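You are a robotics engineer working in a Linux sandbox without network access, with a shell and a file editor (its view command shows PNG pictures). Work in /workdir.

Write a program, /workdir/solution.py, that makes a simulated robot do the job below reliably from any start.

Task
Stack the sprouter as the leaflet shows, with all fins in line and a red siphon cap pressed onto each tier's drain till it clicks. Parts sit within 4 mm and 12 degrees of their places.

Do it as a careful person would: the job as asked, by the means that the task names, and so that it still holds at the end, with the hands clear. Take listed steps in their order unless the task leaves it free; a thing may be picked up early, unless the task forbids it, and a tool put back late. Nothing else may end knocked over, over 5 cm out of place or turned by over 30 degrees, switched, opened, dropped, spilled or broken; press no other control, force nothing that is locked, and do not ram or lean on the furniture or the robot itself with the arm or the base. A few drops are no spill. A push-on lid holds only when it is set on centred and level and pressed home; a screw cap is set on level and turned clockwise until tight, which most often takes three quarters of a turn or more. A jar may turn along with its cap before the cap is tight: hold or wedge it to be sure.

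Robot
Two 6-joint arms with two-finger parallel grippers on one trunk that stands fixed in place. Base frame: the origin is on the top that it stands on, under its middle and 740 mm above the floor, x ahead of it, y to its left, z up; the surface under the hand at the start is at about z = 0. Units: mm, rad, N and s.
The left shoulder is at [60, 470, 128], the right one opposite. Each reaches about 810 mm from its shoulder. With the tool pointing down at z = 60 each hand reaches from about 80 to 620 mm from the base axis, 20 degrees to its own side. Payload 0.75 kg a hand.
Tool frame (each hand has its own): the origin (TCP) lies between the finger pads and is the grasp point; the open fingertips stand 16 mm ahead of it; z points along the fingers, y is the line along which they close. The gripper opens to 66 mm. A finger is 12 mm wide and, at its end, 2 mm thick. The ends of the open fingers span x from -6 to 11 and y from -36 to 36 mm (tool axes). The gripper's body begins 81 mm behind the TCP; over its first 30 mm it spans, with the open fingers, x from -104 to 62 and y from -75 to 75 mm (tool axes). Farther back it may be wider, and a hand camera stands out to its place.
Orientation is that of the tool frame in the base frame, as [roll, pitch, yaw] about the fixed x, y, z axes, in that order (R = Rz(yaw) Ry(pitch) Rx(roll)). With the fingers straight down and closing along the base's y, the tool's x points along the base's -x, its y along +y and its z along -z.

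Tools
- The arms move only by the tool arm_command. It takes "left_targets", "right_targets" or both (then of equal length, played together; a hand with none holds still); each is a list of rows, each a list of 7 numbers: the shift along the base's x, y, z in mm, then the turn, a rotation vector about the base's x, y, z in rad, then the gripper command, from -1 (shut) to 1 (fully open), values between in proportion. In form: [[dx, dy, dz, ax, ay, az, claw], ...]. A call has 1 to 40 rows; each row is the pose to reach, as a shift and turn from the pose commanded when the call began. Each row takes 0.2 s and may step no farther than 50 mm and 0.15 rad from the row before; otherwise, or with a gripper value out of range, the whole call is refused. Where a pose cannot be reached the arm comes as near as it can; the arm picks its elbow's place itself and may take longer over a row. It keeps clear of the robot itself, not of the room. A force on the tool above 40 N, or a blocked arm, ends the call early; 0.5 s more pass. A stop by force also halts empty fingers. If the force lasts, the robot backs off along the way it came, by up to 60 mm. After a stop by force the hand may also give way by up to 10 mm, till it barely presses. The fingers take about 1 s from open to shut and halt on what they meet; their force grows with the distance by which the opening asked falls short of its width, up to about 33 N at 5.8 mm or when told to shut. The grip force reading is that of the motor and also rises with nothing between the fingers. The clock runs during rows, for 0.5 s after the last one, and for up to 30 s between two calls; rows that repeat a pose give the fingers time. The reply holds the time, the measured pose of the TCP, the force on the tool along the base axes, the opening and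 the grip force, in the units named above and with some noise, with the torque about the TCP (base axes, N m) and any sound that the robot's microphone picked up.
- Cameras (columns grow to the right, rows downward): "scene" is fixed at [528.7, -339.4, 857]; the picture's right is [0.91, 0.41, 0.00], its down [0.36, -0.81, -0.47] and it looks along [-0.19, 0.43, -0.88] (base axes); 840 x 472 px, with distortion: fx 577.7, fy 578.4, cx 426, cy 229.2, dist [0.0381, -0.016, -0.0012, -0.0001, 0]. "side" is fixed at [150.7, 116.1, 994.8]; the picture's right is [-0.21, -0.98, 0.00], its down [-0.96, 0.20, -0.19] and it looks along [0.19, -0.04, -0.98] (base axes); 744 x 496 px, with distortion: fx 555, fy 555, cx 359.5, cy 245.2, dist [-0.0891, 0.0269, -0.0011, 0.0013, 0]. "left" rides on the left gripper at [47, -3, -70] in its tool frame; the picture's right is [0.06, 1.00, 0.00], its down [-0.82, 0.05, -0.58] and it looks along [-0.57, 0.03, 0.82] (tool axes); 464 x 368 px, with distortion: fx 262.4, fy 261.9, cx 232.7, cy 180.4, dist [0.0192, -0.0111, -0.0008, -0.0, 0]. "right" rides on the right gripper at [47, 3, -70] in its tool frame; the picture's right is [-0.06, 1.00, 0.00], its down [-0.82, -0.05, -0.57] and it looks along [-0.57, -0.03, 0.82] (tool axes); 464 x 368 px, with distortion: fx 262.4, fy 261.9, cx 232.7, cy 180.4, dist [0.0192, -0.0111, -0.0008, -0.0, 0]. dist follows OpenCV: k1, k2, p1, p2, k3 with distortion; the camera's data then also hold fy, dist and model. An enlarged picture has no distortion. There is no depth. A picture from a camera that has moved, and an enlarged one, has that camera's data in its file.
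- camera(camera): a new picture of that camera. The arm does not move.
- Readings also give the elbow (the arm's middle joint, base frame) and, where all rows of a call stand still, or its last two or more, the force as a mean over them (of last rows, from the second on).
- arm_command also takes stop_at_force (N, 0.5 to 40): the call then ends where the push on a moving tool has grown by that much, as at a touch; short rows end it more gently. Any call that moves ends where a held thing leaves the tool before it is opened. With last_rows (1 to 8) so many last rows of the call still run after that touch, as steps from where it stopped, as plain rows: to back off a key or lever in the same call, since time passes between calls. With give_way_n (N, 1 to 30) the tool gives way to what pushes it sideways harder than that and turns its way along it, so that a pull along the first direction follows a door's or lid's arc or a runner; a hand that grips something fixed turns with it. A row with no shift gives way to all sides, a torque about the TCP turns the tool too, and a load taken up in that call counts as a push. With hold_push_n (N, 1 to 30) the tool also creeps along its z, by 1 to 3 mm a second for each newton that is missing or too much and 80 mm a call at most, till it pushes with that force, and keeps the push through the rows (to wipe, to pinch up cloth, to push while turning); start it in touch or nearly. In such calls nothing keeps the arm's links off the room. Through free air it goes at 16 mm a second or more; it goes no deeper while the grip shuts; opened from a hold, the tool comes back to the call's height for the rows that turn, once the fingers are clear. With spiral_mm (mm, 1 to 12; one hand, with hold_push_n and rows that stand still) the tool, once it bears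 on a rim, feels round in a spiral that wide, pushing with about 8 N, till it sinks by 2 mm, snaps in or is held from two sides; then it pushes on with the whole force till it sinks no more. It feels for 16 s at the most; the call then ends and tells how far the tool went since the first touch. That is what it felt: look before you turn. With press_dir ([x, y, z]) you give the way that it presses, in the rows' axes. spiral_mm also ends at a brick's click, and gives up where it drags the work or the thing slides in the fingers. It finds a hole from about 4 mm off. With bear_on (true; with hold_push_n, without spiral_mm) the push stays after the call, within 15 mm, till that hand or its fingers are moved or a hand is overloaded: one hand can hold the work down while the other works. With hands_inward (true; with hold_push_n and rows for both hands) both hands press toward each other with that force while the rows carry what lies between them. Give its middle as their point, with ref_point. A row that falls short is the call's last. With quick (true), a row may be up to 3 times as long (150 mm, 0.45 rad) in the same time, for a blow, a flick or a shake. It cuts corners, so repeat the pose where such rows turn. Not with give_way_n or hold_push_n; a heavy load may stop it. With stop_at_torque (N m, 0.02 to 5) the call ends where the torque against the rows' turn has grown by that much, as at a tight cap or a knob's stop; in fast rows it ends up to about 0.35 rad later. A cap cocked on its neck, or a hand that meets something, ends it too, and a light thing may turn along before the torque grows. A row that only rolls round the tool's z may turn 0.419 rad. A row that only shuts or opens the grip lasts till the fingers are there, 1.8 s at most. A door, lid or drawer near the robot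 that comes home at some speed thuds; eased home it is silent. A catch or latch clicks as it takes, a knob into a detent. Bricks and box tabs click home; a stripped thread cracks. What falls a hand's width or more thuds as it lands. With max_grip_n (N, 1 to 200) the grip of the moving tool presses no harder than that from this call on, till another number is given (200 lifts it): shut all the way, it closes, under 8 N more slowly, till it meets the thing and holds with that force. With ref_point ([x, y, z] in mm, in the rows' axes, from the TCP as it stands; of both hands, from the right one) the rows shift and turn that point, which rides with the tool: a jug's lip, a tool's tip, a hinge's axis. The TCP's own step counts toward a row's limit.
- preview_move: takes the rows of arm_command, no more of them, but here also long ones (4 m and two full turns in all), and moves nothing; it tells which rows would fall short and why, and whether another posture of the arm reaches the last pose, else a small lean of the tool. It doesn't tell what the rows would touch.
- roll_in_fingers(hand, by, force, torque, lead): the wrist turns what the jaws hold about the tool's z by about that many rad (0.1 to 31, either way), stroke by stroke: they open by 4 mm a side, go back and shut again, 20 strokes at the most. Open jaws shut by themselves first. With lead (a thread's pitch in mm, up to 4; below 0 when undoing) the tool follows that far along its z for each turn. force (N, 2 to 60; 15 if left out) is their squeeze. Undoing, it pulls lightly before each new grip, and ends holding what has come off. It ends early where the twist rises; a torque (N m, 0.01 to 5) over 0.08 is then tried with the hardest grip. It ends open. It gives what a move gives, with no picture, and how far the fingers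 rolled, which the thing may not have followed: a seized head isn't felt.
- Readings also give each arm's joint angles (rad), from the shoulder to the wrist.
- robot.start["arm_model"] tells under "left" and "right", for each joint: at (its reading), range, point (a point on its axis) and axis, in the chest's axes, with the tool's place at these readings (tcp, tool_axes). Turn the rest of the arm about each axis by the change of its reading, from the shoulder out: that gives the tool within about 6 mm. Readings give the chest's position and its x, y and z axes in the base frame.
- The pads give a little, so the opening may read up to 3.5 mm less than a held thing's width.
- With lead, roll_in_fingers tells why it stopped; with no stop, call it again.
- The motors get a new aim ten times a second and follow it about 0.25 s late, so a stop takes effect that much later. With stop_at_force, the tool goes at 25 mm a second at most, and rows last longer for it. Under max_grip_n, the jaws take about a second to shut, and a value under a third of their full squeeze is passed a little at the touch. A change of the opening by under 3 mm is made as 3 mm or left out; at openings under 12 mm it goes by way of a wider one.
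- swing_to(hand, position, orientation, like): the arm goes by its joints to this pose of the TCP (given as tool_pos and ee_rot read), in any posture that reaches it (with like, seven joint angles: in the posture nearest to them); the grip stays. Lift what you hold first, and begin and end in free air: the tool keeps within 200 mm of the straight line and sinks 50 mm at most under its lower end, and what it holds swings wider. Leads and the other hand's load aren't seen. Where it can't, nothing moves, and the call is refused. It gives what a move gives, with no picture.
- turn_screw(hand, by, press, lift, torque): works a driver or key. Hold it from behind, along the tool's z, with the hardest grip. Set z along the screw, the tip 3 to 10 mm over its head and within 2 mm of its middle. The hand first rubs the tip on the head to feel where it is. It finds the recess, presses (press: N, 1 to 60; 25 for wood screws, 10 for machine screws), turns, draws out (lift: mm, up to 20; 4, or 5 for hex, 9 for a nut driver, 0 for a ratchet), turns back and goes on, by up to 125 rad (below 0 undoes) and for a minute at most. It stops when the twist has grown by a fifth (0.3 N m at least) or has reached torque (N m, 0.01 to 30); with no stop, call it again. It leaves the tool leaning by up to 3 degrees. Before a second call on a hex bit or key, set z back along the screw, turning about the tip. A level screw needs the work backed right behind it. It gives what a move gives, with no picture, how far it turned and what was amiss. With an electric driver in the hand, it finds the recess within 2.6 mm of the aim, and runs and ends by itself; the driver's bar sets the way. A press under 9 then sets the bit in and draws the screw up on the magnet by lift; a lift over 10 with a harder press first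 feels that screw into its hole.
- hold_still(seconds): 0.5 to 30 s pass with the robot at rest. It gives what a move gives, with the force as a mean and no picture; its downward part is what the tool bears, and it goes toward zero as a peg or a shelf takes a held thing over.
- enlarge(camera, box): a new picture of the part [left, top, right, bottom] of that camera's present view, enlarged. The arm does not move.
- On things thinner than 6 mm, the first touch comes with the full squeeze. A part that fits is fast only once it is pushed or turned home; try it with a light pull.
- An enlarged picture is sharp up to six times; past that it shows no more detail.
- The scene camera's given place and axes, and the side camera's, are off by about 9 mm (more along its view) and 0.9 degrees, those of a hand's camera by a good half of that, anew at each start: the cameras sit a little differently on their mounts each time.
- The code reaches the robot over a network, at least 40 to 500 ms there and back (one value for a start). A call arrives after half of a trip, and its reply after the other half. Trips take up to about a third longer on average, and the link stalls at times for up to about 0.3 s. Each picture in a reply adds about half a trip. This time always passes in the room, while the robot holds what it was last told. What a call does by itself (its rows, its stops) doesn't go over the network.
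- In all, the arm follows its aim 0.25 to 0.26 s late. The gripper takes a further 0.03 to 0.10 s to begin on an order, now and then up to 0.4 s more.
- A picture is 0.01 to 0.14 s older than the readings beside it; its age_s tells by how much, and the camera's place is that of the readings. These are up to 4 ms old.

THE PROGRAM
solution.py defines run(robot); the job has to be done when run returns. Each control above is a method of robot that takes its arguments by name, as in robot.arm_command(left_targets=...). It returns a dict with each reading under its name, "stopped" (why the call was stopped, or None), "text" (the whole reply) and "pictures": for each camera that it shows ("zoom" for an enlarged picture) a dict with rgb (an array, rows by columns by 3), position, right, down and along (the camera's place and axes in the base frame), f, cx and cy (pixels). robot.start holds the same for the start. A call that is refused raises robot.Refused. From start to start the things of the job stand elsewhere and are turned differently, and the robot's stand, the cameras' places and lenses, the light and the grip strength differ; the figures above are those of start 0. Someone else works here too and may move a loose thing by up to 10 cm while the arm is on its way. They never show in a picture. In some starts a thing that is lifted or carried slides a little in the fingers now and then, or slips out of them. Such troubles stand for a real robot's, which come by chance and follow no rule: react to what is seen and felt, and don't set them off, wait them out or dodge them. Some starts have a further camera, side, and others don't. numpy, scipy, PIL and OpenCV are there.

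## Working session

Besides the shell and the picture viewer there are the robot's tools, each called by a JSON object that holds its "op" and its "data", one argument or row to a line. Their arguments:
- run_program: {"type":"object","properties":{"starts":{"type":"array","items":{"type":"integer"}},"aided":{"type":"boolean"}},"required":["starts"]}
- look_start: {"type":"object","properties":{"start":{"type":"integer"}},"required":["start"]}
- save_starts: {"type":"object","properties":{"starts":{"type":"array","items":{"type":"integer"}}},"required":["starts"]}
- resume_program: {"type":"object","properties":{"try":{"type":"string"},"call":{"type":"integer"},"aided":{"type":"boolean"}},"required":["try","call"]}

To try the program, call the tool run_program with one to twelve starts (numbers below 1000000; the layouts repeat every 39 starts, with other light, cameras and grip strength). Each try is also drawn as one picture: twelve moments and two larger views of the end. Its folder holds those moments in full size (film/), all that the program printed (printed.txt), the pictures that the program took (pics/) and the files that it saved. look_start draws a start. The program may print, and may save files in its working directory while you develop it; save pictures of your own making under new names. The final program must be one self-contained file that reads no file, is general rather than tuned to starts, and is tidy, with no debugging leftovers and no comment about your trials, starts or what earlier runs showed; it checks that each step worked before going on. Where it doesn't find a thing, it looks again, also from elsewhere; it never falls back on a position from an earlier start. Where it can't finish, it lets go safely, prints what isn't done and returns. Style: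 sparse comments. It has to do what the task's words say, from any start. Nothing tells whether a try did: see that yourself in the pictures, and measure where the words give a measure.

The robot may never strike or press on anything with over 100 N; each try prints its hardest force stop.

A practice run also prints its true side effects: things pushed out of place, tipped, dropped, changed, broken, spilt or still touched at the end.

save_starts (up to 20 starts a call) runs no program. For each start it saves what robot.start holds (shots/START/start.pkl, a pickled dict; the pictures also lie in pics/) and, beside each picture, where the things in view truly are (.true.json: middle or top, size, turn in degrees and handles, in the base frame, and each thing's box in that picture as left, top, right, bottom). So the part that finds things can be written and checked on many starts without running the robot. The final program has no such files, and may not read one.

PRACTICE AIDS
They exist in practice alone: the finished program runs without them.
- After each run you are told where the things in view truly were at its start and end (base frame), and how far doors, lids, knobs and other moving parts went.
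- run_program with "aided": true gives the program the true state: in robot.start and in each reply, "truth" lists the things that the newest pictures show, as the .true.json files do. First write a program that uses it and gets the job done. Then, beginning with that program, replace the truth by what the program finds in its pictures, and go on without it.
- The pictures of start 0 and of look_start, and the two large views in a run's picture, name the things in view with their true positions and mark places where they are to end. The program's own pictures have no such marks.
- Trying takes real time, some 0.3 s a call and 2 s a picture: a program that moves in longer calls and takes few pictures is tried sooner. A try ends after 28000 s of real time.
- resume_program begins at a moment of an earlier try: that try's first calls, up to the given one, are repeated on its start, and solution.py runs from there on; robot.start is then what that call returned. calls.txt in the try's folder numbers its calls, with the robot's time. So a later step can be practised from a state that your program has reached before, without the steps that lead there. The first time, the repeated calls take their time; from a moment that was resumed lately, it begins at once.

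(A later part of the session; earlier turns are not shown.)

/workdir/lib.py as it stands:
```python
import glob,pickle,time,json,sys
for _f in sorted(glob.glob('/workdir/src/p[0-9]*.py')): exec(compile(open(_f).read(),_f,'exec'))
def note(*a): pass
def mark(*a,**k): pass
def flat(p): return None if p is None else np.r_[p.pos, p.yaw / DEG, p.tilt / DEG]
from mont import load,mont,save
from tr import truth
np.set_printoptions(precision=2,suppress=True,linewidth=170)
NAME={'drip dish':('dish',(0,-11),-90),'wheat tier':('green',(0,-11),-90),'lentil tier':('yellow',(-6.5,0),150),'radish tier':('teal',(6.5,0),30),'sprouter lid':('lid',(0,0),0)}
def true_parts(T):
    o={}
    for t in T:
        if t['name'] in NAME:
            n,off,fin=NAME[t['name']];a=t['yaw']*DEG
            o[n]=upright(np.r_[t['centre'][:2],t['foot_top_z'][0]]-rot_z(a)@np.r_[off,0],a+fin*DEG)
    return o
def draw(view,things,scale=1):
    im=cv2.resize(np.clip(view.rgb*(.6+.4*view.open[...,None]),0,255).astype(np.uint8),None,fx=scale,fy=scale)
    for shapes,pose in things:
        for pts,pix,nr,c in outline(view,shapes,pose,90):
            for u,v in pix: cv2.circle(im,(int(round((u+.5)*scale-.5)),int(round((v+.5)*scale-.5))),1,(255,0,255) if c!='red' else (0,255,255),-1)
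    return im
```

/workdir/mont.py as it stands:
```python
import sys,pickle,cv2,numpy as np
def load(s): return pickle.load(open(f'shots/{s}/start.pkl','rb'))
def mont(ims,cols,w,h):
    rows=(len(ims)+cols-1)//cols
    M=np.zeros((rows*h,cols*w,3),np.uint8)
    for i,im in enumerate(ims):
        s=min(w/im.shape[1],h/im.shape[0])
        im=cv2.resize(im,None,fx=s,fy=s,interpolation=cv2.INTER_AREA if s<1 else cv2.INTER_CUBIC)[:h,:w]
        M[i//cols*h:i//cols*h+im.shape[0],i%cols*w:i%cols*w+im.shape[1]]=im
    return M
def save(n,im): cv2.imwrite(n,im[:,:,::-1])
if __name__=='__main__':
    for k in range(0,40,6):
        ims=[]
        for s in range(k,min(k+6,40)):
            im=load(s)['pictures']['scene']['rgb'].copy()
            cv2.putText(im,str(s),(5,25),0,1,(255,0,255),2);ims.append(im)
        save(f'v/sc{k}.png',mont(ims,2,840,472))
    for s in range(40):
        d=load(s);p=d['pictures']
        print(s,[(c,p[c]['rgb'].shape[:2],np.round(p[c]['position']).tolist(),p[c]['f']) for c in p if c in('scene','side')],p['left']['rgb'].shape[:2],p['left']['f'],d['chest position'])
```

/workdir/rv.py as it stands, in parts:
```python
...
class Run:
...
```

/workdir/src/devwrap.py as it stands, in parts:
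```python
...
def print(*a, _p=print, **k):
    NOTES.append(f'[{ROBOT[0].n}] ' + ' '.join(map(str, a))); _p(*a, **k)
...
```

```bash
cd /workdir && cat src/p1_vision.py
```

```text
# ---------------------------------------------------------------- pictures

def ramp(x, low, high):
    return np.clip((x - low) / (high - low), 0, 1)


def tint(rgb):
    """Log colour ratios and a little brightness: nearly blind to shadows."""
    log = np.log(rgb + 8)
    return np.stack([log[..., 0] - log[..., 1], log[..., 1] - log[..., 2], 0.3 * log.mean(-1)], -1)


def likeness(colour, rgb):
    if colour.startswith("lit "):
        return np.maximum(likeness(colour[4:], rgb), ramp(rgb[..., :2].min(-1), 232, 248))
    t = tint(rgb)
    a, b, light = t[..., 0], t[..., 1], rgb.max(-1)
    if colour == "yellow":
        return ramp(b - 1.3 * a, 0.22, 0.42) * ramp(a, -0.18, -0.06) * ramp(b, 0.3, 0.5)
    if colour == "green":
        return ramp(-a, 0.04, 0.16) * ramp(b + 0.55 * a, 0.0, 0.14)
    if colour == "teal":
        return ramp(-a, 0.1, 0.25) * ramp(-b - 0.55 * a, -0.1, 0.02)
    if colour == "red":
        return ramp(a - b, 0.12, 0.42) * ramp(a, 0.3, 0.55)
    if colour == "white":
        return ramp(-np.abs(a - 0.03), -0.2, -0.12) * ramp(-b, -0.4, -0.26) * ramp(light, 70, 110)
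    return ramp(-light, -125, -85) * ramp(-np.hypot(a, b), -0.65, -0.4)


class View:
    """A picture, its camera's pose and the pixels that the fingers hide."""

    def __init__(self, picture, pose):
        self.pose = pose
        self.rgb = cv2.GaussianBlur(picture["rgb"].astype(np.float32), (0, 0), 0.7)
        self.focal = np.array([picture["f"], picture.get("fy", picture["f"])])
        self.centre = np.array([picture["cx"], picture["cy"]])
        self.dist = picture.get("dist")
        self.open = np.zeros(self.rgb.shape[:2], np.float32)
        self.open[3:-3, 3:-3] = 1

    def project(self, points, pose=None):
        p = (pose or self.pose).local(points)
        depth = np.maximum(p[..., 2], 1.0)
        x, y = np.clip(p[..., 0] / depth, -20, 20), np.clip(p[..., 1] / depth, -20, 20)
        if self.dist is not None:
            k1, k2, p1, p2 = self.dist[:4]
            r2 = np.minimum(x * x + y * y, 1.6)
            gain = 1 + k1 * r2 + k2 * r2 * r2
            x, y = (x * gain + 2 * p1 * x * y + p2 * (r2 + 2 * x * x),
                    y * gain + 2 * p2 * x * y + p1 * (r2 + 2 * y * y))
        return np.stack([x, y], -1) * self.focal + self.centre

    def onto_level(self, pixel, z):
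        """The point at height z that shows at this pixel."""
        aim = np.array(pixel, float)
        for _ in range(3):
            way = self.pose.rot @ np.r_[(aim - self.centre) / self.focal, 1]
            aim += pixel - self.project(self.pose.pos + 500 * way)
        return self.pose.pos + way * (z - self.pose.pos[2]) / min(way[2], -1e-3)

    def scale(self, point):
        """Pixels per mm at this point."""
        return self.focal[0] / max(self.pose.local(point)[2], 1.0)

    def sample(self, pixels, image=None):
        image = self.rgb if image is None else image
        flat = pixels.reshape(-1, 2).astype(np.float32)
        padded = np.resize(flat, (len(flat) // 1024 + 1, 1024, 2))
        values = cv2.remap(image, padded, None, cv2.INTER_LINEAR).reshape(-1, *image.shape[2:])
        return values[:len(flat)].reshape(pixels.shape[:-1] + image.shape[2:])

    def shows(self, pixels):
        return self.sample(pixels, self.open) > 0.99

    def cover(self, points):
        mask = np.zeros(self.open.shape, np.uint8)
        cv2.fillConvexPoly(mask, cv2.convexHull(np.round(self.project(points)).astype(np.int32)), 1)
        return mask

    def hide(self, points, margin=3):
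        self.open[cv2.dilate(self.cover(points), np.ones((2 * margin + 1,) * 2, np.uint8)) > 0] = 0


def given_pose(picture):
    u, _, v = np.linalg.svd(np.c_[picture["right"], picture["down"], picture["along"]])
    return Pose(picture["position"], u @ v)


# ---------------------------------------------------------------- fitting shapes to edges

FIN_TOP = grid((RADIUS - 1, FIN_END - 0.4), (0.3 - FIN_HALF, FIN_HALF - 0.3), [FIN_HIGH])
FIN_SHAPE = np.r_[FIN_TOP, FIN_TOP - (FIN_HIGH - FIN_LOW) * UP]
KNOB_HEAD = np.r_[circle(KNOB_RADIUS, KNOB_TOP - 2.5, 36), circle(KNOB_RADIUS - 2.3, KNOB_TOP, 36)]
CAP_HEAD = np.r_[circle(CAP_RADIUS, CAP_HALF - 3, 36), circle(CAP_RADIUS - 2.7, CAP_HALF, 36)]
CAP_SHAPE = np.r_[circle(CAP_RADIUS - 0.2, -CAP_HALF, 36), CAP_HEAD]


def colour_of(name):
    return "white" if name in ("dish", "lid") else name


def body_shape(name):
    if name == "dish":
        return np.r_[circle(RADIUS, 1.5), circle(RADIUS, HEIGHT[name])]
    return np.r_[circle(FOOT_RADIUS, 0), circle(RADIUS, FOOT), circle(RADIUS, HEIGHT[name])]


def body_shapes(name):
    return [(body_shape(name), colour_of(name))]


def top_shapes(name, fin=True):
    """A part's upper edges, which may be washed out. Its sides are left out: they mirror what is around them."""
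    colour = "lit " + colour_of(name)
    rim = circle(RADIUS, HEIGHT[name])
    if name == "lid":
        return [(np.r_[rim, circle(RADIUS, FOOT)], colour), (KNOB_HEAD, "green")]
    return [(rim, colour), (circle(MOUTH_RADIUS, HEIGHT[name]), "mouth")] + fin * [(FIN_TOP, colour)]


def cap_shapes(pose):
    """A standing cap's side mirrors the table, so only its upper end is matched."""
    if abs(pose.axis[2]) < 0.7:
        return [(CAP_SHAPE, "red")]
    return [(CAP_HEAD if pose.axis[2] > 0 else circle(CAP_RADIUS - 0.2, -CAP_HALF, 36), "red")]


def silhouette(view, shape, pose, count):
    """Evenly spaced points of a convex shape's outline, their pixels and outward normals."""
    flat = view.project(pose.apply(shape))
    order = cv2.convexHull(flat.astype(np.float32), returnPoints=False)[:, 0]
    after = np.roll(order, -1)
    sides = flat[after] - flat[order]
    run = np.r_[0, np.cumsum(norm(sides))]
    at = (np.arange(count) + 0.5) * run[-1] / count
    k = np.clip(np.searchsorted(run, at) - 1, 0, len(order) - 1)
    share = ((at - run[k]) / (run[k + 1] - run[k] + 1e-9))[:, None]
    points = shape[order[k]] * (1 - share) + shape[after[k]] * share
    return points, view.project(pose.apply(points)), unit(sides[k][:, ::-1] * [1, -1])


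def outline(view, shapes, pose, count):
    """The visible outline of a thing: (points, pixels, normals, colour) for each piece."""
    hulls = [cv2.convexHull(view.project(pose.apply(shape)).astype(np.float32)) for shape, _ in shapes]
    pieces = []
    for i, (shape, colour) in enumerate(shapes):
        points, pixels, normals = silhouette(view, shape, pose, count)
        keep = view.shows(pixels)
        if colour == "mouth":
            normals = -normals
        for k, (hull, (_, other)) in enumerate(zip(hulls, shapes)):
            if k != i and other == colour:
                keep &= [cv2.pointPolygonTest(hull, (float(u), float(v)), True) < -2 for u, v in pixels]
        pieces.append((points[keep], pixels[keep], normals[keep], colour))
    return pieces


def find_edges(view, pixels, normals, colour, reach):
    """Where along each normal the colour ends, and whether there is such an edge."""
    steps = np.arange(-round(reach) - 3, round(reach) + 3.1, 0.5)
    along = pixels[:, None] + steps[None, :, None] * normals[:, None]
    rgb = view.sample(along)
    t = tint(rgb)
    if colour == "mouth":
        like = ramp(t[..., 2], t[..., 2].min(1)[:, None], t[..., 2].max(1)[:, None] + 1e-6)
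    else:
        like = likeness(colour, rgb)
    contrast = norm(t[:, 8:-4] - t[:, 4:-8])
    inside, outside = np.maximum(like[:, 1:-11], like[:, 3:-9]), like[:, 10:-2]
    score = np.minimum(contrast, 0.25 + 0.25 * contrast) * (0.15 + inside) * (1.2 - 0.8 * outside)
    score *= view.shows(along[:, 6:-6])
    best = score.argmax(1)
    rows = np.arange(len(best))
    step = rgb[rows, best + 10] - rgb[rows, best + 2]
    slope = np.maximum(((rgb[:, 2:] - rgb[:, :-2]) * step[:, None]).sum(2), 0) ** 2
    slope *= np.abs(np.arange(slope.shape[1]) - (best + 5)[:, None]) <= 3
    shift = (slope * steps[1:-1]).sum(1) / (slope.sum(1) + 1e-9)
    found = (score[rows, best] > 0.025) & (best > 0) & (best < score.shape[1] - 1)
    return pixels + shift[:, None] * normals, found


class Edges:
    """Edge pixels that were matched to points on a thing's outline."""

    def __init__(self, view, shapes, pose, reach, count=120):
        rows, self.sought, self.full = [np.zeros((0, 7))], 0, count
        for points, pixels, normals, colour in outline(view, shapes, pose, count):
            if len(points):
                edge, found = find_edges(view, pixels, normals, colour, reach)
                rows.append(np.c_[points, edge, normals][found])
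                self.sought += len(points)
        self.view, self.rows = view, np.vstack(rows)

    def misfit(self, pose, camera=None):
        pixels = self.view.project(pose.apply(self.rows[:, :3]), camera)
        return ((pixels - self.rows[:, 3:5]) * self.rows[:, 5:]).sum(1)

    def agreement(self, pose, camera=None, within=1.0):
        """The share of the visible outline that lies on an edge."""
        if self.sought < 0.15 * self.full:
            return 0.0
        return (np.abs(self.misfit(pose, camera)) < within).sum() / self.sought


def solve(misfit, spread, softness, start=None):
    """Robust least squares in pixels, each unknown held to zero by its spread."""
    spread = np.maximum(spread, 1e-6)
    x = np.zeros(len(spread)) if start is None else start / spread
    for _ in range(6):
        r = misfit(x * spread)
        jac = np.array([(misfit((x + 1e-3 * e) * spread) - r) * 1e3 for e in np.eye(len(x))]).T
        weighted = jac.T / (1 + (r / softness) ** 2) / max(softness, 0.6) ** 2
        step = np.linalg.solve(weighted @ jac + np.eye(len(x)), -weighted @ r - x)
        x += step
        if np.abs(step).max() < 2e-3:
            break
    return x * spread


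def fit_pose(view, shapes, guess, spread, reach):
    """Refines a pose on edges up to reach mm away; spread says how far it may shift and turn."""
    scale, x = view.scale(guess.pos), np.zeros(6)
    reach = max(4.0, reach * scale)
    for pixels in (reach, reach, max(reach / 2, 3), max(reach / 4, 2), max(reach / 8, 2), max(reach / 12, 2)):
        edges = Edges(view, shapes, guess.nudged(x), pixels)
        if len(edges.rows) < 12:
            return guess, 0.0
        x = solve(lambda y: edges.misfit(guess.nudged(y)), spread, 0.2 * pixels, x)
    return guess.nudged(x), edges.agreement(guess.nudged(x), within=max(1.0, 0.3 * scale))


def fit_rim(view, shapes, guess, spread):
    """A rim's two edges are easily mistaken for each other, so its fit begins at several places."""
    return max((fit_pose(view, shapes, guess.shifted(shift), spread, 3) for shift in [0, *circle(2.2, 0, 5)]),
               key=lambda found: found[1])


# ---------------------------------------------------------------- finding things

def edge_match(view, pixels, outward, colour):
    """How clearly a colour ends at each pixel, going outward, and whether that place shows."""
    inner, outer = view.sample(pixels - outward), view.sample(pixels + outward)
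    contrast = ramp(norm(tint(inner) - tint(outer)), 0.03, 0.16)
    return (contrast * likeness(colour, inner) * (1 - 0.5 * likeness(colour, outer)),
            view.shows(pixels - outward) & view.shows(pixels + outward))


def body_scores(view, name, centres):
    """How well a part's body would match the picture at each of these places."""
    colour, top = colour_of(name), HEIGHT[name]
    low = FOOT if name == "lid" else 3.0
    spokes = circle(1, 0, 32)
    facing = (view.pose.pos - centres) @ spokes.T > RADIUS
    rim = centres[:, None] + RADIUS * spokes + np.where(facing, low, top)[..., None] * UP
    pixels = view.project(rim)
    outward = unit(view.project(rim + spokes) - pixels)
    span = np.maximum(3.5 * view.focal[0] / norm(rim - view.pose.pos), 2.0)[..., None] * outward
    match, seen = edge_match(view, pixels, span, colour)
    score = (match * seen).sum(1) / np.maximum(seen.sum(1), 20)
    if colour == "yellow":
        # Washed-out green passes for yellow, but never all over.
        wall = view.sample(view.project(centres[:, None] + circle(WALL_RADIUS - 4, top - 16, 16)))
        score *= 1 - ramp(likeness("green", wall).mean(1), 0.1, 0.3)
    if colour == "white":
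        middle = view.project(centres[:, None] + np.r_[circle(5, 26, 4), [[0, 0, 30]]])
        knob = likeness("green", view.sample(middle)).max(1)
        plate = likeness("white", view.sample(view.project(centres[:, None] + circle(50, top, 8)))).mean(1)
        score *= (0.3 + 0.7 * (knob if name == "lid" else 1 - knob)) * (0.4 + 0.6 * plate)
    return score


def find_body(view, name, middle, half_size, z=0.0):
    """The best place for a part within a box, refined on its edges, and how well it fits."""
    centres = grid(*(np.arange(m - h, m + h + 1, 3.0) for m, h in zip(middle[:2], half_size)), [z])
    probes = view.project(centres[:, None] + circle(WALL_RADIUS - 1, HEIGHT[name], 6))
    centres = centres[(likeness(colour_of(name), view.sample(probes)) > 0.3).sum(1) >= 2]
    if not len(centres):
        return None, 0.0
    scores = np.concatenate([body_scores(view, name, c) for c in np.array_split(centres, len(centres) // 4000 + 1)])
    if scores.max() < 0.3:
        return None, 0.0
    guess = upright(centres[scores.argmax()])
    pose, agreement = fit_pose(view, body_shapes(name), guess, [5, 5, 3, 0.01, 0.01, 0], 5)
    return pose, min(agreement, 1.6 * scores.max())


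def find_rim(view, name, pose, reach):
    """The pose shifted by up to reach mm and tilted so that its rim matches best, and how well."""
    shifts = grid(*[np.arange(-reach, reach + 0.1)] * 2, [0])
    rings = [view.project(pose.apply(circle(WALL_RADIUS + out, HEIGHT[name])) + shifts[:, None])
             for out in (-3.2, 0, 3.2)]
    inner, top, outer = (view.sample(ring) for ring in rings)
    steps = [ramp(norm(tint(top) - tint(side)), 0.01, 0.1) for side in (outer, inner)]
    match = likeness("lit " + colour_of(name), top) * (steps[0] + (name != "lid") * steps[1])
    pose = pose.shifted(shifts[(match * view.shows(rings[0]) * view.shows(rings[2])).sum(1).argmax()])
    return fit_rim(view, top_shapes(name, False), pose, [3, 3, 4, 0.06, 0.06, 0])


def find_fin(view, name, pose):
    """The pose turned about its axis so that the fin matches best, and how well."""
    span = max(1.5, 1.5 * view.scale(pose.pos))
    body = cv2.dilate(view.cover(pose.apply(body_shape(name))), np.ones((5, 5), np.uint8)).astype(np.float32)
    scores = []
    for yaw in np.arange(0, 360, 1.5) * DEG:
        _, pixels, normals = silhouette(view, FIN_SHAPE, pose @ upright([0, 0, 0], yaw), 40)
        match, seen = edge_match(view, pixels, span * normals, "lit " + colour_of(name))
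        seen &= view.sample(pixels, body) < 0.01
        scores.append((match * seen).sum() / max(seen.sum(), 12))
    return pose @ upright([0, 0, 0], np.argmax(scores) * 1.5 * DEG), max(scores)


def find_vents(view, pose):
    """The lid's pose turned so that its ring of eight vents matches."""
    inner, ring, outer = (np.log(view.sample(view.project(pose.apply(circle(VENT_RING + out, HEIGHT["lid"], 360))))
                                 .sum(-1) + 20) for out in (-8, 0, 8))
    wave = np.fft.rfft(np.maximum(np.minimum(inner, outer) - ring, 0))[8]
    return pose @ upright([0, 0, 0], -np.angle(wave) / 8)


def find_bore(view, near):
    """The middle of the drain's dark bore on the level of near, or None."""
    places = near + grid(*[np.arange(-6, 6.01, 0.2)] * 2, [0])
    light = np.log(view.rgb.sum(-1) + 20)
    ring, disc = (view.project(places[:, None] + circle(radius, 0, 12)) for radius in (2.9, 1.5))
    score = np.sort(view.sample(ring, light), 1)[:, 2] - np.sort(view.sample(disc, light), 1)[:, -2]
    score *= view.shows(disc).all(1)
    if score.max() < 0.2:
        return None
    weights = np.maximum(score - 0.7 * score.max(), 0) * (norm(places - places[score.argmax()]) < 2)
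    return np.average(places, 0, weights)


def find_leaflet(views):
    """The pose of the standing leaflet that suits all views best, and how well it does."""
    width, length = LEAFLET_HALF, LEAFLET_TOP / math.cos(LEAFLET_LEAN)
    across, along = np.linspace(25 - width, width - 25, 8), np.linspace(25, length - 25, 6)
    border = np.r_[grid([0], across, [0, length]), grid([0], [-width, width], along)] @ rot_y(LEAFLET_LEAN).T
    inward = np.r_[grid([0], 0 * across, [1, -1]), grid([0], [1, -1], 0 * along)] @ rot_y(LEAFLET_LEAN).T
    images = [np.dstack([tint(view.rgb), likeness("white", view.rgb)]).astype(np.float32) for view in views]

    def score(places, yaw, span):
        match, seen = 0, 0
        for view, image in zip(views, images):
            pixels = [view.project(places[:, None] + (border + s * inward) @ rot_z(yaw).T) for s in (span, -span)]
            inner, outer = (view.sample(p, image) for p in pixels)
            shown = view.shows(pixels[0]) & view.shows(pixels[1])
            contrast = ramp(norm((inner - outer)[..., :3]), 0.03, 0.16)
            match = match + shown * contrast * inner[..., 3] * (1 - 0.7 * outer[..., 3])
            seen = seen + shown
        return (match / (seen + 0.5)).mean(1)

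    pose, fit = upright(WORK_MIDDLE + [260, 0, 0]), 0.0
    for pitch, reach, turns in ((8, (130, 280), np.arange(-15, 16, 3)), (2, (12, 20), np.arange(-3, 3.1, 0.75))):
        places = pose.pos + grid(*(np.arange(-r, r + 1, pitch * k) for r, k in zip(reach, (1, 1.5))), [0])
        yaws = pose.yaw + turns * DEG
        scores = np.array([score(places, yaw, 2 + 0.7 * pitch) for yaw in yaws])
        turned, placed = np.unravel_index(scores.argmax(), scores.shape)
        pose, fit = upright(places[placed], yaws[turned]), scores.max()
    return pose, fit


def red_spots(view, z, least):
    """Places at this height where a blob of a cap's size and at least this red shows, the reddest first."""
    mask = ((likeness("red", view.rgb) > 0.5) & (view.open > 0)).astype(np.uint8)
    mask = cv2.morphologyEx(mask, cv2.MORPH_CLOSE, np.ones((3, 3), np.uint8))
    spots = []
    for contour in cv2.findContours(mask, cv2.RETR_EXTERNAL, cv2.CHAIN_APPROX_SIMPLE)[0]:
        moments = cv2.moments(cv2.convexHull(contour))
        if moments["m00"] < 12:
            continue
        pixel = np.array([moments["m10"], moments["m01"]]) / moments["m00"]
        spot = view.onto_level(pixel, z)
        slant = view.pose.local(spot)[2] / norm(spot - view.pose.pos)
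        area = moments["m00"] * slant / view.scale(spot) ** 2
        t = tint(view.sample(pixel + grid((-1, 0, 1), (-1, 0, 1)) * math.sqrt(moments["m00"]) / 4))
        redness = np.percentile(t[:, 0] - t[:, 1], 75)
        if 130 < area < 720 and redness > least:
            spots.append((redness, spot))
    return [spot for _, spot in sorted(spots, key=lambda s: -s[0])]


def lying_cap(pos, heading):
    """A cap on its side with its closed end toward heading; its x points down."""
    return Pose(pos, rot_z(heading) @ rot_y(math.pi / 2))


def fit_cap(view, spot):
    """Tries a cap standing and lying in all directions at a red spot; the best pose and its fit."""
    floor, scale = spot[2] - CAP_RADIUS, view.scale(spot)
    standing = Pose([*view.onto_level(view.project(spot), floor + 18)[:2], floor + CAP_HALF])
    best = (math.inf, None, 0.0)
    for guess in [standing] + [lying_cap(spot, heading * 30 * DEG) for heading in range(12)]:
        raised = 2.0 if floor and guess is standing else 0.0
        pose, agreement = fit_pose(view, cap_shapes(guess), guess.shifted(raised * UP), [4, 4, raised, 0, 0, 0.4], 4)
        edges = Edges(view, cap_shapes(pose), pose, max(3.0, 2 * scale))
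        misses = np.minimum(np.abs(edges.misfit(pose)) / scale, 1.0)
        cost = (misses.sum() + edges.sought - len(misses)) / max(edges.sought, 1)
        if agreement > 0 and cost < best[0]:
            best = (cost, pose, agreement)
    _, pose, agreement = best
    if pose and pose.axis[2] > 0.7:
        middle, rim = (np.median(view.sample(view.project(pose.apply(circle(r, CAP_HALF))))[:, 0]) for r in (2.5, 6.8))
        note("      end", middle / rim)  #D
        if middle < 0.75 * rim:
            pose = Pose(pose.pos, rot_x(math.pi))
    return pose, agreement


def fit_fingers(pictures, mount):
    """Edges of the open fingers, which stand still while the background changes."""
    view = View(dict(pictures[0], rgb=np.percentile([p["rgb"] for p in pictures], 75, axis=0)), mount)
    shapes = [(finger_shape(side, FULL_GAP, 80), "dark") for side in (-1, 1)]
    points, _, normals = (np.vstack(c) for c in zip(*(silhouette(view, s, Pose(), 900) for s, _ in shapes)))
    tips = points[:, 2] > TIP - 22
    shifts = grid(range(-8, 9, 2), range(-8, 9, 2), range(-18, 19, 3)) @ mount.rot.T
    pixels = view.project(points[tips] - shifts[:, None])
    light = np.log(view.rgb.mean(-1) + 8)
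    step = view.sample(pixels + 4 * normals[tips], light) - view.sample(pixels - 4 * normals[tips], light)
    view.pose = mount.shifted(shifts[step.sum(1).argmax()])
    for reach in (6, 4, 2):
        edges = Edges(view, shapes, Pose(), reach, 900)
        edges.rows = edges.rows[edges.rows[:, 2] > TIP - 22]
        view.pose = view.pose.nudged(solve(lambda x: edges.misfit(Pose(), view.pose.nudged(x)),
                                           [5] * 3 + [0.002] * 3, 0.2 * reach))
    return edges
```

```bash
cd /workdir && cat src/p2_arm.py
```

```text
# ---------------------------------------------------------------- keeping clear

# Spheres (x, y, z, radius) round the gripper's rail, cameras and motor.
GRIPPER_BODY = np.array([(0, y, -98, 27) for y in (-52, -26, 0, 26, 52)]
                        + [(50, 0, -74, 16), (40, 0, -98, 18), (-45, 0, -108, 22), (0, 0, -135, 42), (0, 0, -185, 42)]
                        + [(x, y, z, 16) for x, z in ((-80, -101), (-92, -118)) for y in (-13, 13)], float)


@functools.lru_cache(maxsize=None)
def gripper_spheres(gap):
    rows = []
    for side, back in itertools.product((-1, 1), (0, 4, 8, 12, 17, 22, 28, 35, 43, 52, 62, 74)):
        a, b, c, d = finger_section(side, gap, back)
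        for t in np.linspace(0, 1, 4 + back // 8):
            rows += [(*(a + t * (c - a)), 0), (*(b + t * (d - b)), 0)]
    return np.r_[rows, GRIPPER_BODY]


def drain_of(name):
    return DRAIN_OFFSET * ray(DRAIN_ANGLE[name])


def thing_distance(name, points):
    """Rough distance to a thing from points given in its frame."""
    x, y, z = points.T
    r = np.hypot(x, y)
    if name not in PARTS:
        return np.maximum(r - CAP_RADIUS, np.abs(z) - CAP_HALF)
    if name == "lid":
        return np.minimum(np.maximum(r - RADIUS, z - HEIGHT[name]), np.maximum(r - KNOB_RADIUS, z - KNOB_TOP))
    pieces = [np.maximum(np.abs(r - WALL_RADIUS) - 1.5, z - HEIGHT[name]), np.maximum(r - RADIUS, z - TIER_FLOOR),
              np.maximum(np.maximum(np.abs(x - 75) - 11, np.abs(y) - FIN_HALF), z - FIN_HIGH)]
    if name in TIERS:
        pieces.append(np.maximum(norm(points[:, :2] - drain_of(name)[:2]) - 5, z - DRAIN_TOP))
    return np.min(pieces, 0)


def load_spheres(name):
    if name not in PARTS:
        return np.array([[0, 0, z, 11.0] for z in (-4, 4)])
    centres = np.r_[circle(56, 8, 24), circle(28, 8, 8), [[0, 0, 8]]]
    if name != "lid":
        centres = np.r_[centres, circle(56, 30, 24), [[78, 0, 22], [78, 0, 33]]]
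    return np.c_[centres, np.full(len(centres), 8.0)]


class Room:
    """Where the parts, caps and leaflet are, and the patch of table that they show to be free."""

    def __init__(self):
        self.things, self.leaflet = {}, None
        self.fence_in()

    def changed(self, name, pose=None):
        """A copy with one thing put elsewhere or taken away."""
        room = copy.copy(self)
        room.things = {key: p for key, p in {**self.things, name: pose}.items() if p is not None}
        return room

    def fence_in(self):
        middles = [WORK_MIDDLE] + [self.things[name].pos for name in PARTS if name in self.things]
        rims = np.vstack([middle + circle(RADIUS + 12, 0, 16) for middle in middles])
        self.fence = ConvexHull(rims[:, :2]).equations
        self.back = self.leaflet.pos[0] + 50 if self.leaflet else rims[:, 0].max() - 12

    def outside(self, points):
        """How far points lie beyond the parts' patch of table."""
        return (points[..., :2] @ self.fence[:, :2].T + self.fence[:, 2]).max(-1)

    def distance(self, points, names=None):
        nearest = norm(points[:, :2]) - 45
        for base in SHOULDER.values():
            nearest = np.minimum(nearest, np.maximum(norm(points[:, :2] - base[:2]) - 105, points[:, 2] - 170))
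        if self.leaflet:
            x, y, z = self.leaflet.local(points).T
            face = z * math.sin(LEAFLET_LEAN) - x * math.cos(LEAFLET_LEAN)
            nearest = np.minimum(nearest, np.max([face, np.abs(y) - LEAFLET_HALF, z - LEAFLET_TOP], 0) - 7)
        for name, pose in self.things.items():
            if names is None or name in names:
                nearest = np.minimum(nearest, thing_distance(name, pose.local(points)))
        return nearest

    def floor_under(self, point):
        return max((pose.pos[2] + (HEIGHT[name] if name == "lid" else TIER_FLOOR) for name, pose in self.things.items()
                    if name in PARTS and norm((pose.pos - point)[:2]) < RADIUS), default=0.0)

    def in_sight(self, point, eye):
        return self.distance(np.linspace(point, eye, 120), PARTS).min() > -9

    def free_spots(self, radius, pitch):
        """Places on the table with this much room round them."""
        spots = grid(np.arange(100, 640, pitch), np.arange(-300, 560, pitch), [0])
        spots = spots[self.outside(spots) < -0.6 * radius]
        return spots[np.minimum(self.distance(spots + 3 * UP), self.distance(spots + 25 * UP)) > radius]


# ---------------------------------------------------------------- one arm

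JOINT_LOW = np.array([-1.9, -1.7, 0.6, -2.9, 0.35, -2.95])
JOINT_HIGH = np.array([1.9, 1.13, 2.95, 2.9, 2.12, 2.95])
STIFFNESS = np.array([60, 300, 270, 15, 45, 10]) * 1e3  # N mm / rad


def friction(q):
    """How far each joint trails its aim; the shoulder's friction grows with its load."""
    stretch = UPPER_ARM * math.sin(q[1] + ELBOW_SET) + FOREARM * math.sin(q[1] + q[2])
    return np.array([0.23, 0.08 + stretch / 900, 0.37, 0.08, 0.04, 0.18]) * DEG


def unsteadiness(q):
    """A stretched arm is unsteady, which matters most up on the stack."""
    return max(1.15 - q[2], 0)


def between(a, b, share):
    return Pose(a.pos + share * (b.pos - a.pos), turn(share * turn_vector(b.rot @ a.rot.T)) @ a.rot)


def steps_for(a, b, length, angle):
    return max(1, math.ceil(max(norm(b.pos - a.pos) / length, norm(turn_vector(b.rot @ a.rot.T)) / angle)))


def line(a, b, length, angle):
    count = steps_for(a, b, length, angle)
    return [between(a, b, (k + 1) / count) for k in range(count)]


class Arm:
    """Poses and joints here are true ones: the motors' readings plus calibrated offsets."""

    def __init__(self, robot, hand, room):
        self.robot, self.hand, self.room = robot, hand, room
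        self.offsets, self.stick = np.zeros(6), np.zeros(6)
        self.opening, self.load, self.heard = FULL_GAP, None, ""
        self.reluctance, self.parked, self.shunned = 0.0, False, []
        self.take(robot.start)
        self.aim = self.read
        self.mount = self.given_mount = self.read.inverse() @ given_pose(robot.start["pictures"][hand])

    def take(self, reply):
        self.reply, self.gap = reply, reply[self.hand + "_finger_gap"]
        self.heard += str(reply.get("heard", ""))
        self.read = Pose(reply[self.hand + "_tool_pos"],
                         Rotation.from_euler("xyz", reply[self.hand + "_ee_rot"]).as_matrix())

    @property
    def joints(self):
        return inverse(self.hand, self.read) + self.offsets

    @property
    def pose(self):
        return forward(self.hand, self.joints)

    def reach(self, pose, slack=0.0):
        """Joints for a pose, or None if it is near a limit or a singular posture."""
        q = inverse(self.hand, pose)
        return q if np.all((q - self.offsets > JOINT_LOW - slack) & (q - self.offsets < JOINT_HIGH + slack)) else None

    def hold(self, name, held):
        spheres = load_spheres(name)
        self.load = np.c_[held.apply(spheres[:, :3]), spheres[:, 3]]

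    def body(self, q, gap):
        """Centres and radii of spheres round the gripper, its load and the forearm."""
        tool, elbow, wrist = links(self.hand, q)
        spheres = gripper_spheres(round(gap))
        if self.load is not None:
            spheres = np.r_[spheres, self.load]
        forearm = np.linspace(wrist, 0.6 * elbow + 0.4 * wrist, 4)
        return np.r_[tool.apply(spheres[:, :3]), forearm], np.r_[spheres[:, 3], [42] * 4]

    def clearance(self, q, gap, room=None):
        """Least distance to things, with more to spare far from the fingers, and least height over the table."""
        centres, radii = self.body(q, gap)
        spare = np.minimum(0.06 * norm(centres - centres[0]), 7)
        return ((room or self.room).distance(centres) - radii - spare).min(), (centres[:, 2] - radii).min()

    def overhang(self, q, gap):
        """How far the hand stands out toward whatever may lie or rise beyond the parts."""
        centres, radii = self.body(q, gap)
        low = centres[:, 2] - radii
        behind = centres[:, 0] + radii - self.room.back - 0.25 * centres[:, 2]
        beside = np.minimum(self.room.outside(centres) + 0.5 * radii, 62 - low)
        return max(np.max(behind[(low > 30) & (low < 290)], initial=0.0), np.max(2 * beside[radii > 12], initial=0.0))

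    def stance(self, pose, gap, room):
        """How awkward it is to open the fingers at a pose and rise from it; None if it can't be done."""
        q = self.reach(pose)
        if q is None or self.reach(pose.shifted(45 * UP)) is None:
            return None
        things, table = self.clearance(q, gap, room)
        if things < 1.5 or table < 1.4:
            return None
        cramped = np.maximum(0.25 - np.minimum(q - JOINT_LOW, JOINT_HIGH - q), 0).sum()
        failed = sum(norm(q - other) < 0.35 for other in self.shunned)
        shaky = unsteadiness(q) * (20 if pose.pos[2] > 50 else 4)
        return 0.3 * max(6 - things, 0) + 3 * cramped + shaky + 0.2 * self.overhang(q, gap) + 2 * failed

    def send(self, aims):
        """Plays poses of the motors' own frame; returns why the call ended early, if it did."""
        claw = 2 * self.opening / FULL_GAP - 1
        poses = [pose for a, b in zip([self.aim, *aims], aims) for pose in line(a, b, 45, 0.135)]
        rows = [[float(v) for v in (*(p.pos - self.aim.pos), *turn_vector(p.rot @ self.aim.rot.T), claw)] for p in poses]
        try:
            self.take(self.robot.arm_command(**{self.hand + "_targets": rows}))
        except self.robot.Refused as refusal:
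            raise Trouble(f"a move was refused: {refusal}") from refusal
        cut = self.reply["stopped"] or next((key for key in self.reply if "out of reach" in key), None)
        self.aim = self.read if cut else aims[-1]
        if cut:
            self.stick = np.zeros(6)
        return cut

    def follow(self, path, stride=35.0, free=True):
        """Runs through joint waypoints, leading each joint by its friction."""
        q, aims = self.joints, []
        start, prev = q, [q, *path][-2]  #D
        for goal in path:
            stick = (np.abs(goal - q) > 0.06 * DEG) * np.sign(goal - q) * friction(goal)
            count = math.ceil(max(np.abs(goal - q) @ [600, 600, 450, 200, 200, 0] / 3 / stride, 1))
            while True:
                poses = [forward(self.hand, p - self.offsets + stick) for p in np.linspace(q, goal, count + 1)]
                if all(steps_for(a, b, stride, stride / 320) == 1 for a, b in zip(poses, poses[1:])):
                    break
                count += 1 + count // 8
            aims += poses[1:]
            q = goal
        aims += aims[-1:] * (3 if norm(q - self.joints) > 1.5 * DEG else 1)
        for first in range(0, len(aims), 18):
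            cut = self.send(aims[first:first + 18])
            if cut:
                raise Trouble(f"the {self.hand} arm stopped: {cut}")
        mark("follow", hand=self.hand, goal=q, got=self.joints, stick=stick, old=self.stick, start=start, prev=prev, free=free)  #D
        self.stick = stick
        if free:
            self.rebase()

    def rebase(self):
        """Takes the present command for the one that holds the arm where it is."""
        self.aim = forward(self.hand, self.joints - self.offsets + self.stick)

    def straight(self, start, *goals, slack=0.0):
        """Joint waypoints along straight lines through poses, or None."""
        path = [inverse(self.hand, start)]
        path += [self.reach(pose, slack) for a, b in zip((start, *goals), goals) for pose in line(a, b, 25, 0.1)]
        if any(q is None for q in path) or np.abs(np.diff(path, axis=0)).max() > 0.5 + 3 * slack:
            return None
        return path[1:]

    def slide(self, *goals, stride=25.0, free=True):
        path = self.straight(self.pose, *goals, slack=0.07)
        if path is None:
            raise Trouble(f"the {self.hand} arm cannot go straight there")
        self.follow(path, stride, free)

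    def settle(self, goal, within=0.7):
        """Goes straight to a pose and works off what friction and weight leave."""
        for attempt in range(7):
            way = norm(self.pose.pos - goal.pos)
            self.slide(goal)
            if steps_for(self.pose, goal, within, 0.5 * DEG) == 1:
                return
            if norm(self.pose.pos - goal.pos) > (8 if attempt else 11 + 0.07 * way) + 20 * unsteadiness(self.joints):
                raise Trouble(f"something is in the way of the {self.hand} hand")

    def lever(self, point=(0, 0, 0)):
        """How far a point of the tool sinks for each joint's turn."""
        q, top = self.joints, self.pose.apply(point)[2]
        return np.array([top - forward(self.hand, q + 1e-4 * e).apply(point)[2] for e in np.eye(6)]) / 1e-4

    def lower(self, goal):
        """Feels its way down to a pose; returns how far above it the tool came to rest."""
        height = level = self.pose.pos[2] - goal.pos[2]
        depth, resting, softness = 0.0, self.aim, max(self.lever() ** 2 @ (1 / STIFFNESS), 1.0)
        while height > 0.3 and depth < min(3 + height, 9) * softness:
            depth += min(height + 1.5, 3.5)
            self.slide(goal.shifted((level - depth) * UP), free=False)
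            height = self.pose.pos[2] - goal.pos[2]
            if level - height > min(0.45 * depth, 3):
                self.rebase()
                level, depth, resting = height, 0.0, self.aim
        if depth:
            self.send([resting] * 2)
        return height

    def press(self, point, limit):
        """Pushes a point of the tool straight down until something snaps, the hold slides or the limit is met."""
        base, lever, top = inverse(self.hand, self.aim), self.lever(point), self.pose.apply(point)[2]
        for force in np.arange(6, limit + 1, 4):
            if "snap" in self.heard or top - self.pose.apply(point)[2] > 6:
                break
            if self.send([forward(self.hand, base + force * lever / STIFFNESS)] * 3):
                return
            note("      press", force, top - self.pose.apply(point)[2], self.reply[self.hand + "_force"], self.heard)  #D
        self.send([forward(self.hand, base)] * 2)

    @property
    def span(self):
        return max(self.gap, self.opening)

    def is_clear(self, path, margin, room=None):
        for a, b in zip(path, path[1:]):
            for q in np.linspace(a, b, 2 + int(np.abs(b - a) @ [30, 30, 22, 10, 10, 7]))[1:]:
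                things, table = self.clearance(q, self.span, room)
                if things < margin or table < 30:
                    return False
        return True

    def travel(self, goal):
        """Goes to a joint posture, by way of a higher one if need be."""
        start, random = self.joints, np.random.default_rng(0)
        margin = min(12, *(self.clearance(q, self.span)[0] - 2 for q in (start, goal)))
        limit = max(self.overhang(q, self.span) for q in (start, goal)) + 3
        for attempt in range(400):
            vias = np.array([start, goal] if attempt > 30 and attempt % 2 else [(start + goal) / 2])
            if attempt:
                vias += random.normal(0, [0.2, 0.2, 0.2, 0.3, 0.3, 0.3], vias.shape) / len(vias) ** 2
                vias[:, 1] -= min(0.03 * attempt, 0.5) * random.uniform(0.3, 1.3, len(vias))
                vias = np.clip(vias, JOINT_LOW, JOINT_HIGH)
            path = [start, *vias, goal]
            way = np.vstack([np.linspace(a, b, 9) for a, b in zip(path, path[1:])])
            if all(self.overhang(q, self.span) < limit + attempt / 10 for q in way) and self.is_clear(path, margin):
                self.parked = False
                return self.follow(path[1:])
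        raise Trouble(f"the {self.hand} arm finds no clear way")

    def headroom(self, pose):
        """The pose raised until even the open hand is well clear, as far as the arm reaches."""
        raised = pose
        for rise in range(15, 170, 15):
            path = self.straight(raised, pose.shifted(rise * UP), slack=0.035)
            if path is None:
                break
            raised = pose.shifted(rise * UP)
            if rise >= 75 and self.clearance(path[-1], FULL_GAP)[0] > 16:
                break
        return raised

    def approach(self, pose, rise):
        self.travel(inverse(self.hand, self.headroom(pose)))
        self.settle(pose.shifted(rise * UP), 1.5)

    def withdraw(self):
        self.slide(self.headroom(self.pose))

    def park(self):
        if not self.parked:
            self.opening = FULL_GAP
            self.travel(inverse(self.hand, Pose(SHOULDER[self.hand] + [190, 0, 130], tool_down(0))))
            self.parked = True

    def grip(self, gap):
        """Works the fingers with no lead on the joints, so that friction holds them still."""
        self.opening, q = gap, inverse(self.hand, self.aim) - self.stick
        self.stick = np.zeros(6)
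        self.send([forward(self.hand, q)] * 3)

    def view_of(self, picture):
        q = inverse(self.hand, given_pose(picture) @ self.given_mount.inverse())
        tool = forward(self.hand, q + self.offsets)
        view = View(picture, tool @ self.mount)
        view.tool = tool
        for side in (-1, 1):
            for shape in (finger_shape(side, self.gap, 80),
                          grid((-20, 26), side * (self.gap / 2 + np.array([14, 60])), (-60, -43))):
                view.hide(tool.apply(shape), round(view.focal[0] / 130))
        return view

    def look(self):
        return self.view_of(self.robot.camera(camera=self.hand)["pictures"][self.hand])

    def zoom(self, view, point, half):
        """An enlarged view of what lies within half mm of a point in the present view."""
        size = np.array(view.open.shape[::-1])
        span = np.clip(half * view.scale(point) / size[1], 1 / 12, 0.5) * size
        middle = np.clip(view.project(point), span, size - span)
        box = [int(v) for v in np.r_[middle - span, middle + span]]
        return self.view_of(self.robot.enlarge(camera=self.hand, box=box)["pictures"]["zoom"])

    def vantage(self, point, yaw, lean, distance):
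        """The tool pose from which the camera sees a point clear of the fingers."""
        rot = tool_down(yaw, lean)
        return Pose(point - rot @ (self.mount.pos + distance * np.array([-0.36, 0, 0.933])), rot)

    def view_from_above(self, point, distance, unlike=(), leans=(-12, 0, 12, 24, 36)):
        """Takes the camera over a point, by preference from another side than the given postures."""
        options, now = [], self.joints
        for yaw, lean, nearer in itertools.product(range(0, 360, 20), leans, (1, 0.85, 0.7)):
            q = self.reach(self.vantage(point, yaw * DEG, lean * DEG, distance * nearer))
            if q is not None:
                repeats = sum(max(1.5 - norm(q - other), 0) for other in unlike)
                options.append((0.3 * norm(q - now) + max(lean, 0) / 15 + 8 * (1 - nearer) + 3 * repeats, q))
        options = [(cost + 0.2 * self.overhang(q, FULL_GAP), q) for cost, q in sorted(options, key=lambda o: o[0])
                   if min(self.clearance(q, FULL_GAP)) > 25]
        if not options:
            raise Trouble(f"the {self.hand} arm cannot look there")
        self.opening = FULL_GAP
        self.travel(min(options, key=lambda o: o[0])[1])
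        return self.look()
```

```bash
cd /workdir && cat x30.py rv.py lv.py && ls runs | tail -8 && ls runs/026_start117 && tail -30 runs/026_start117/printed.txt && grep -n -i "drop" runs/026_start117/notes.txt runs/026_start126/notes.txt
```

```text
# experiment: drop things on purpose
_carry = Job.carry
def carry(self, goal):
    name, arm, grasp, _ = self.load
    if not hasattr(self, 'drops'):
        self.rng = np.random.default_rng(int(abs(self.robot.start['left_tool_pos'][0]) * 10))
        self.drops = {str(self.rng.choice(['green', 'yellow', 'teal'])): self.rng.choice([20, 45, 80, 115]), 'lid': self.rng.choice([15, 45, 80, 115]), 'seat': self.rng.choice([0, 20]), 'table': 0}
    key = name if name in PARTS else 'table' if on_table(goal) else 'seat'
    if key not in self.drops or (name in PARTS and on_table(goal)): return _carry(self, goal)
    d = self.drops.pop(key); here = arm.pose @ grasp.tool.inverse()
    off = unit((here.pos - goal.pos) * [1, 1, 0]) * d
    if name in PARTS:
        poses = [p @ grasp.tool for p in carry_poses(name, here, goal)]
        arm.slide(poses[0]); arm.slide(*poses[1:3], poses[3].shifted(off))
    else:
        arm.withdraw(); arm.approach(goal.shifted(off) @ grasp.tool, 70 if on_table(goal) else 50)
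    arm.grip(grasp.gap); arm.grip(0)
    print('INJECTED', name, key, d); self.robot.camera(camera='scene')
    word = {'green': 'wheat', 'yellow': 'lentil', 'teal': 'radish', 'lid': 'lid'}.get(name, 'siphon')
    print('   ', [(t['centre'], t['tilt']) for t in self.robot.truth if word in t['name'] and norm(np.array(t['centre']) - goal.pos) < 220], 'goal', goal.pos.round())
    raise Trouble('injected')
Job.carry = carry
# replay helpers: calibrated views from a run's log
from lib import *
class Rb: pass
def log(run): return [x for x in pickle.load(open(sorted(glob.glob(f'runs/{run}*'))[0]+'/log.pkl','rb'))]
class Run:
    def __init__(s,run):
        A=log(run);s.name=run;s.L=[x for x in A if x[0]!='mark'];rb=Rb();rb.start=s.L[0][2];s.arms={h:Arm(rb,h,Room()) for h in SHOULDER};s.cal=set()
        for t,kw,r in A:
            if t=='mark' and kw['tag']=='spy':
                a=s.arms[kw['hand']];a.offsets=kw['offsets'];a.mount=Pose(*kw['mount']);a.given_mount=Pose(*kw['given']);s.cal.add(kw['hand'])
        s.notes=open(sorted(glob.glob(f'runs/{run}*'))[0]+'/notes.txt').read().split('\n')
    def view(s,n):
        while not s.L[n][2].get('pictures'):n-=1
        t,kw,r=s.L[n];a=s.arms[kw['camera']]
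        k=n
        while kw['camera']+'_finger_gap' not in s.L[k][2]:k-=1
        a.take(s.L[k][2]);v=a.view_of(next(iter(r['pictures'].values())));v.hand=kw['camera'];return v
    def truth(s,n,word):
        for k in [*range(n,0,-1),*range(n,len(s.L))]:
            T=[t for t in s.L[k][2].get('truth') or [] if word in t['name']]
            if T:return T
    def find(s,word):
        import re
        for l in s.notes:
            if word in l: yield int(l[1:l.index(']')]),[float(x) for x in re.findall(r'-?\d+\.?\d*',l[l.index(word)+len(word):])]
# lv.py run cols w h n1 n2 ... : pictures of calls n (as numbered in notes.txt) -> v/a.png
import sys,glob,pickle
from mont import *
def log(run): return [x for x in pickle.load(open(sorted(glob.glob(f'runs/{run}*'))[0]+'/log.pkl','rb')) if x[0]!='mark']
if __name__=='__main__':
    L=log(sys.argv[1]);ims=[]
    for n in map(int,sys.argv[5:]):
        while not L[n][2].get('pictures'): n-=1
        for k,p in L[n][2]['pictures'].items():
            im=p['rgb'].copy();cv2.putText(im,f'{n} {k}',(3,14),0,.5,(255,0,255),1);ims.append(im)
    save('v/a.png',mont(ims,*map(int,sys.argv[2:5])));print(len(ims))
025_start121
025_start122
026_start117
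026_start123
026_start124
026_start125
026_start126
026_start127
calls.txt
film
film.png
log.pkl
notes.txt
pics
printed.txt
solution.py
INJECTED cap 1 table 0
    [([304.0, 196.0, 9.0], 90)] goal [300. 200.   9.]
Trying again: injected.
INJECTED cap 1 seat 0
    [([335.0, 70.0, 54.0], 0)] goal [330.  72.  53.]
Trying again: injected.
INJECTED teal teal 45
    [([202.0, 165.0, 21.0], 0)] goal [298.  67. 103.]
Trying again: injected.
INJECTED lid lid 115
    [] goal [297.  67. 138.]
Trying again: injected.
Trying again: the lid part is not to be seen.
Trying again: the lid part is not to be seen.
Trying again: the lid part is not to be seen.
Trying again: the lid part is not to be seen.
Trying again: the lid part is not to be seen.
Trying again: the lid part is not to be seen.
Trying again: the lid part is not to be seen.
Trying again: the lid part is not to be seen.
Trying again: the lid part is not to be seen.
Trying again: the lid part is not to be seen.
Trying again: the lid part is not to be seen.
Trying again: the lid part is not to be seen.
Trying again: the lid part is not to be seen.
Trying again: the lid part is not to be seen.
Trying again: the lid part is not to be seen.
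Stopped, since a step keeps failing. Not done: stack lid, centre lid
calls 1742
```

```bash
cd /workdir && python3 - <<'E'
from rv import *
from mont import *
ims=[]
for run in ['026_start117','026_start126','026_start125','026_start127']:
    R=Run(run)
    ns=[n for n,(t,kw,r) in enumerate(R.L) if t=='camera' and kw.get('camera')=='scene']
    im=R.L[ns[-1]][2]['pictures']['scene']['rgb'].copy(); ims.append(im)
    print(run,[(t['name'][:22],t['centre'],t['tilt']) for t in R.L[ns[-1]][2]['truth'] if any(w in t['name'] for w in('lid','tier','dish','siphon'))])
save('v/a.png',mont(ims,2,840,472))
E
```

```text
026_start117 [('drip dish', [293.0, 62.0, 20.0], 0), ('wheat tier', [293.0, 62.0, 54.0], 0), ('lentil tier', [298.0, 60.0, 89.0], 0), ('radish tier', [295.0, 66.0, 124.0], 0), ('sprouter lid', [475.0, 11.0, 17.0], 180), ('siphon cap', [292.0, 35.0, 123.0], 0)]
026_start126 [('drip dish', [279.0, 112.0, 20.0], 0), ('wheat tier', [279.0, 113.0, 54.0], 0), ('lentil tier', [284.0, 111.0, 89.0], 0), ('radish tier', [282.0, 116.0, 124.0], 0), ('sprouter lid', [418.0, -138.0, 19.0], 156), ('siphon cap', [281.0, 85.0, 123.0], 0)]
026_start125 [('drip dish', [304.0, 100.0, 20.0], 0), ('wheat tier', [225.0, 27.0, 39.0], 25), ('lentil tier', [463.0, 275.0, 21.0], 0), ('radish tier', [264.0, 305.0, 21.0], 0), ('sprouter lid', [423.0, -66.0, 17.0], 0), ('siphon cap', [536.0, -101.0, 9.0], 90), ('siphon cap', [597.0, -161.0, 9.0], 90), ('siphon cap', [393.0, 454.0, 9.0], 90)]
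026_start127 [('drip dish', [268.0, 112.0, 20.0], 0), ('wheat tier', [249.0, 1.0, 44.0], 23), ('lentil tier', [475.0, 194.0, 21.0], 0), ('radish tier', [228.0, 328.0, 21.0], 0), ('sprouter lid', [457.0, -30.0, 17.0], 0), ('siphon cap', [537.0, -133.0, 9.0], 90), ('siphon cap', [405.0, -125.0, 9.0], 90), ('siphon cap', [483.0, 325.0, 9.0], 90)]
```

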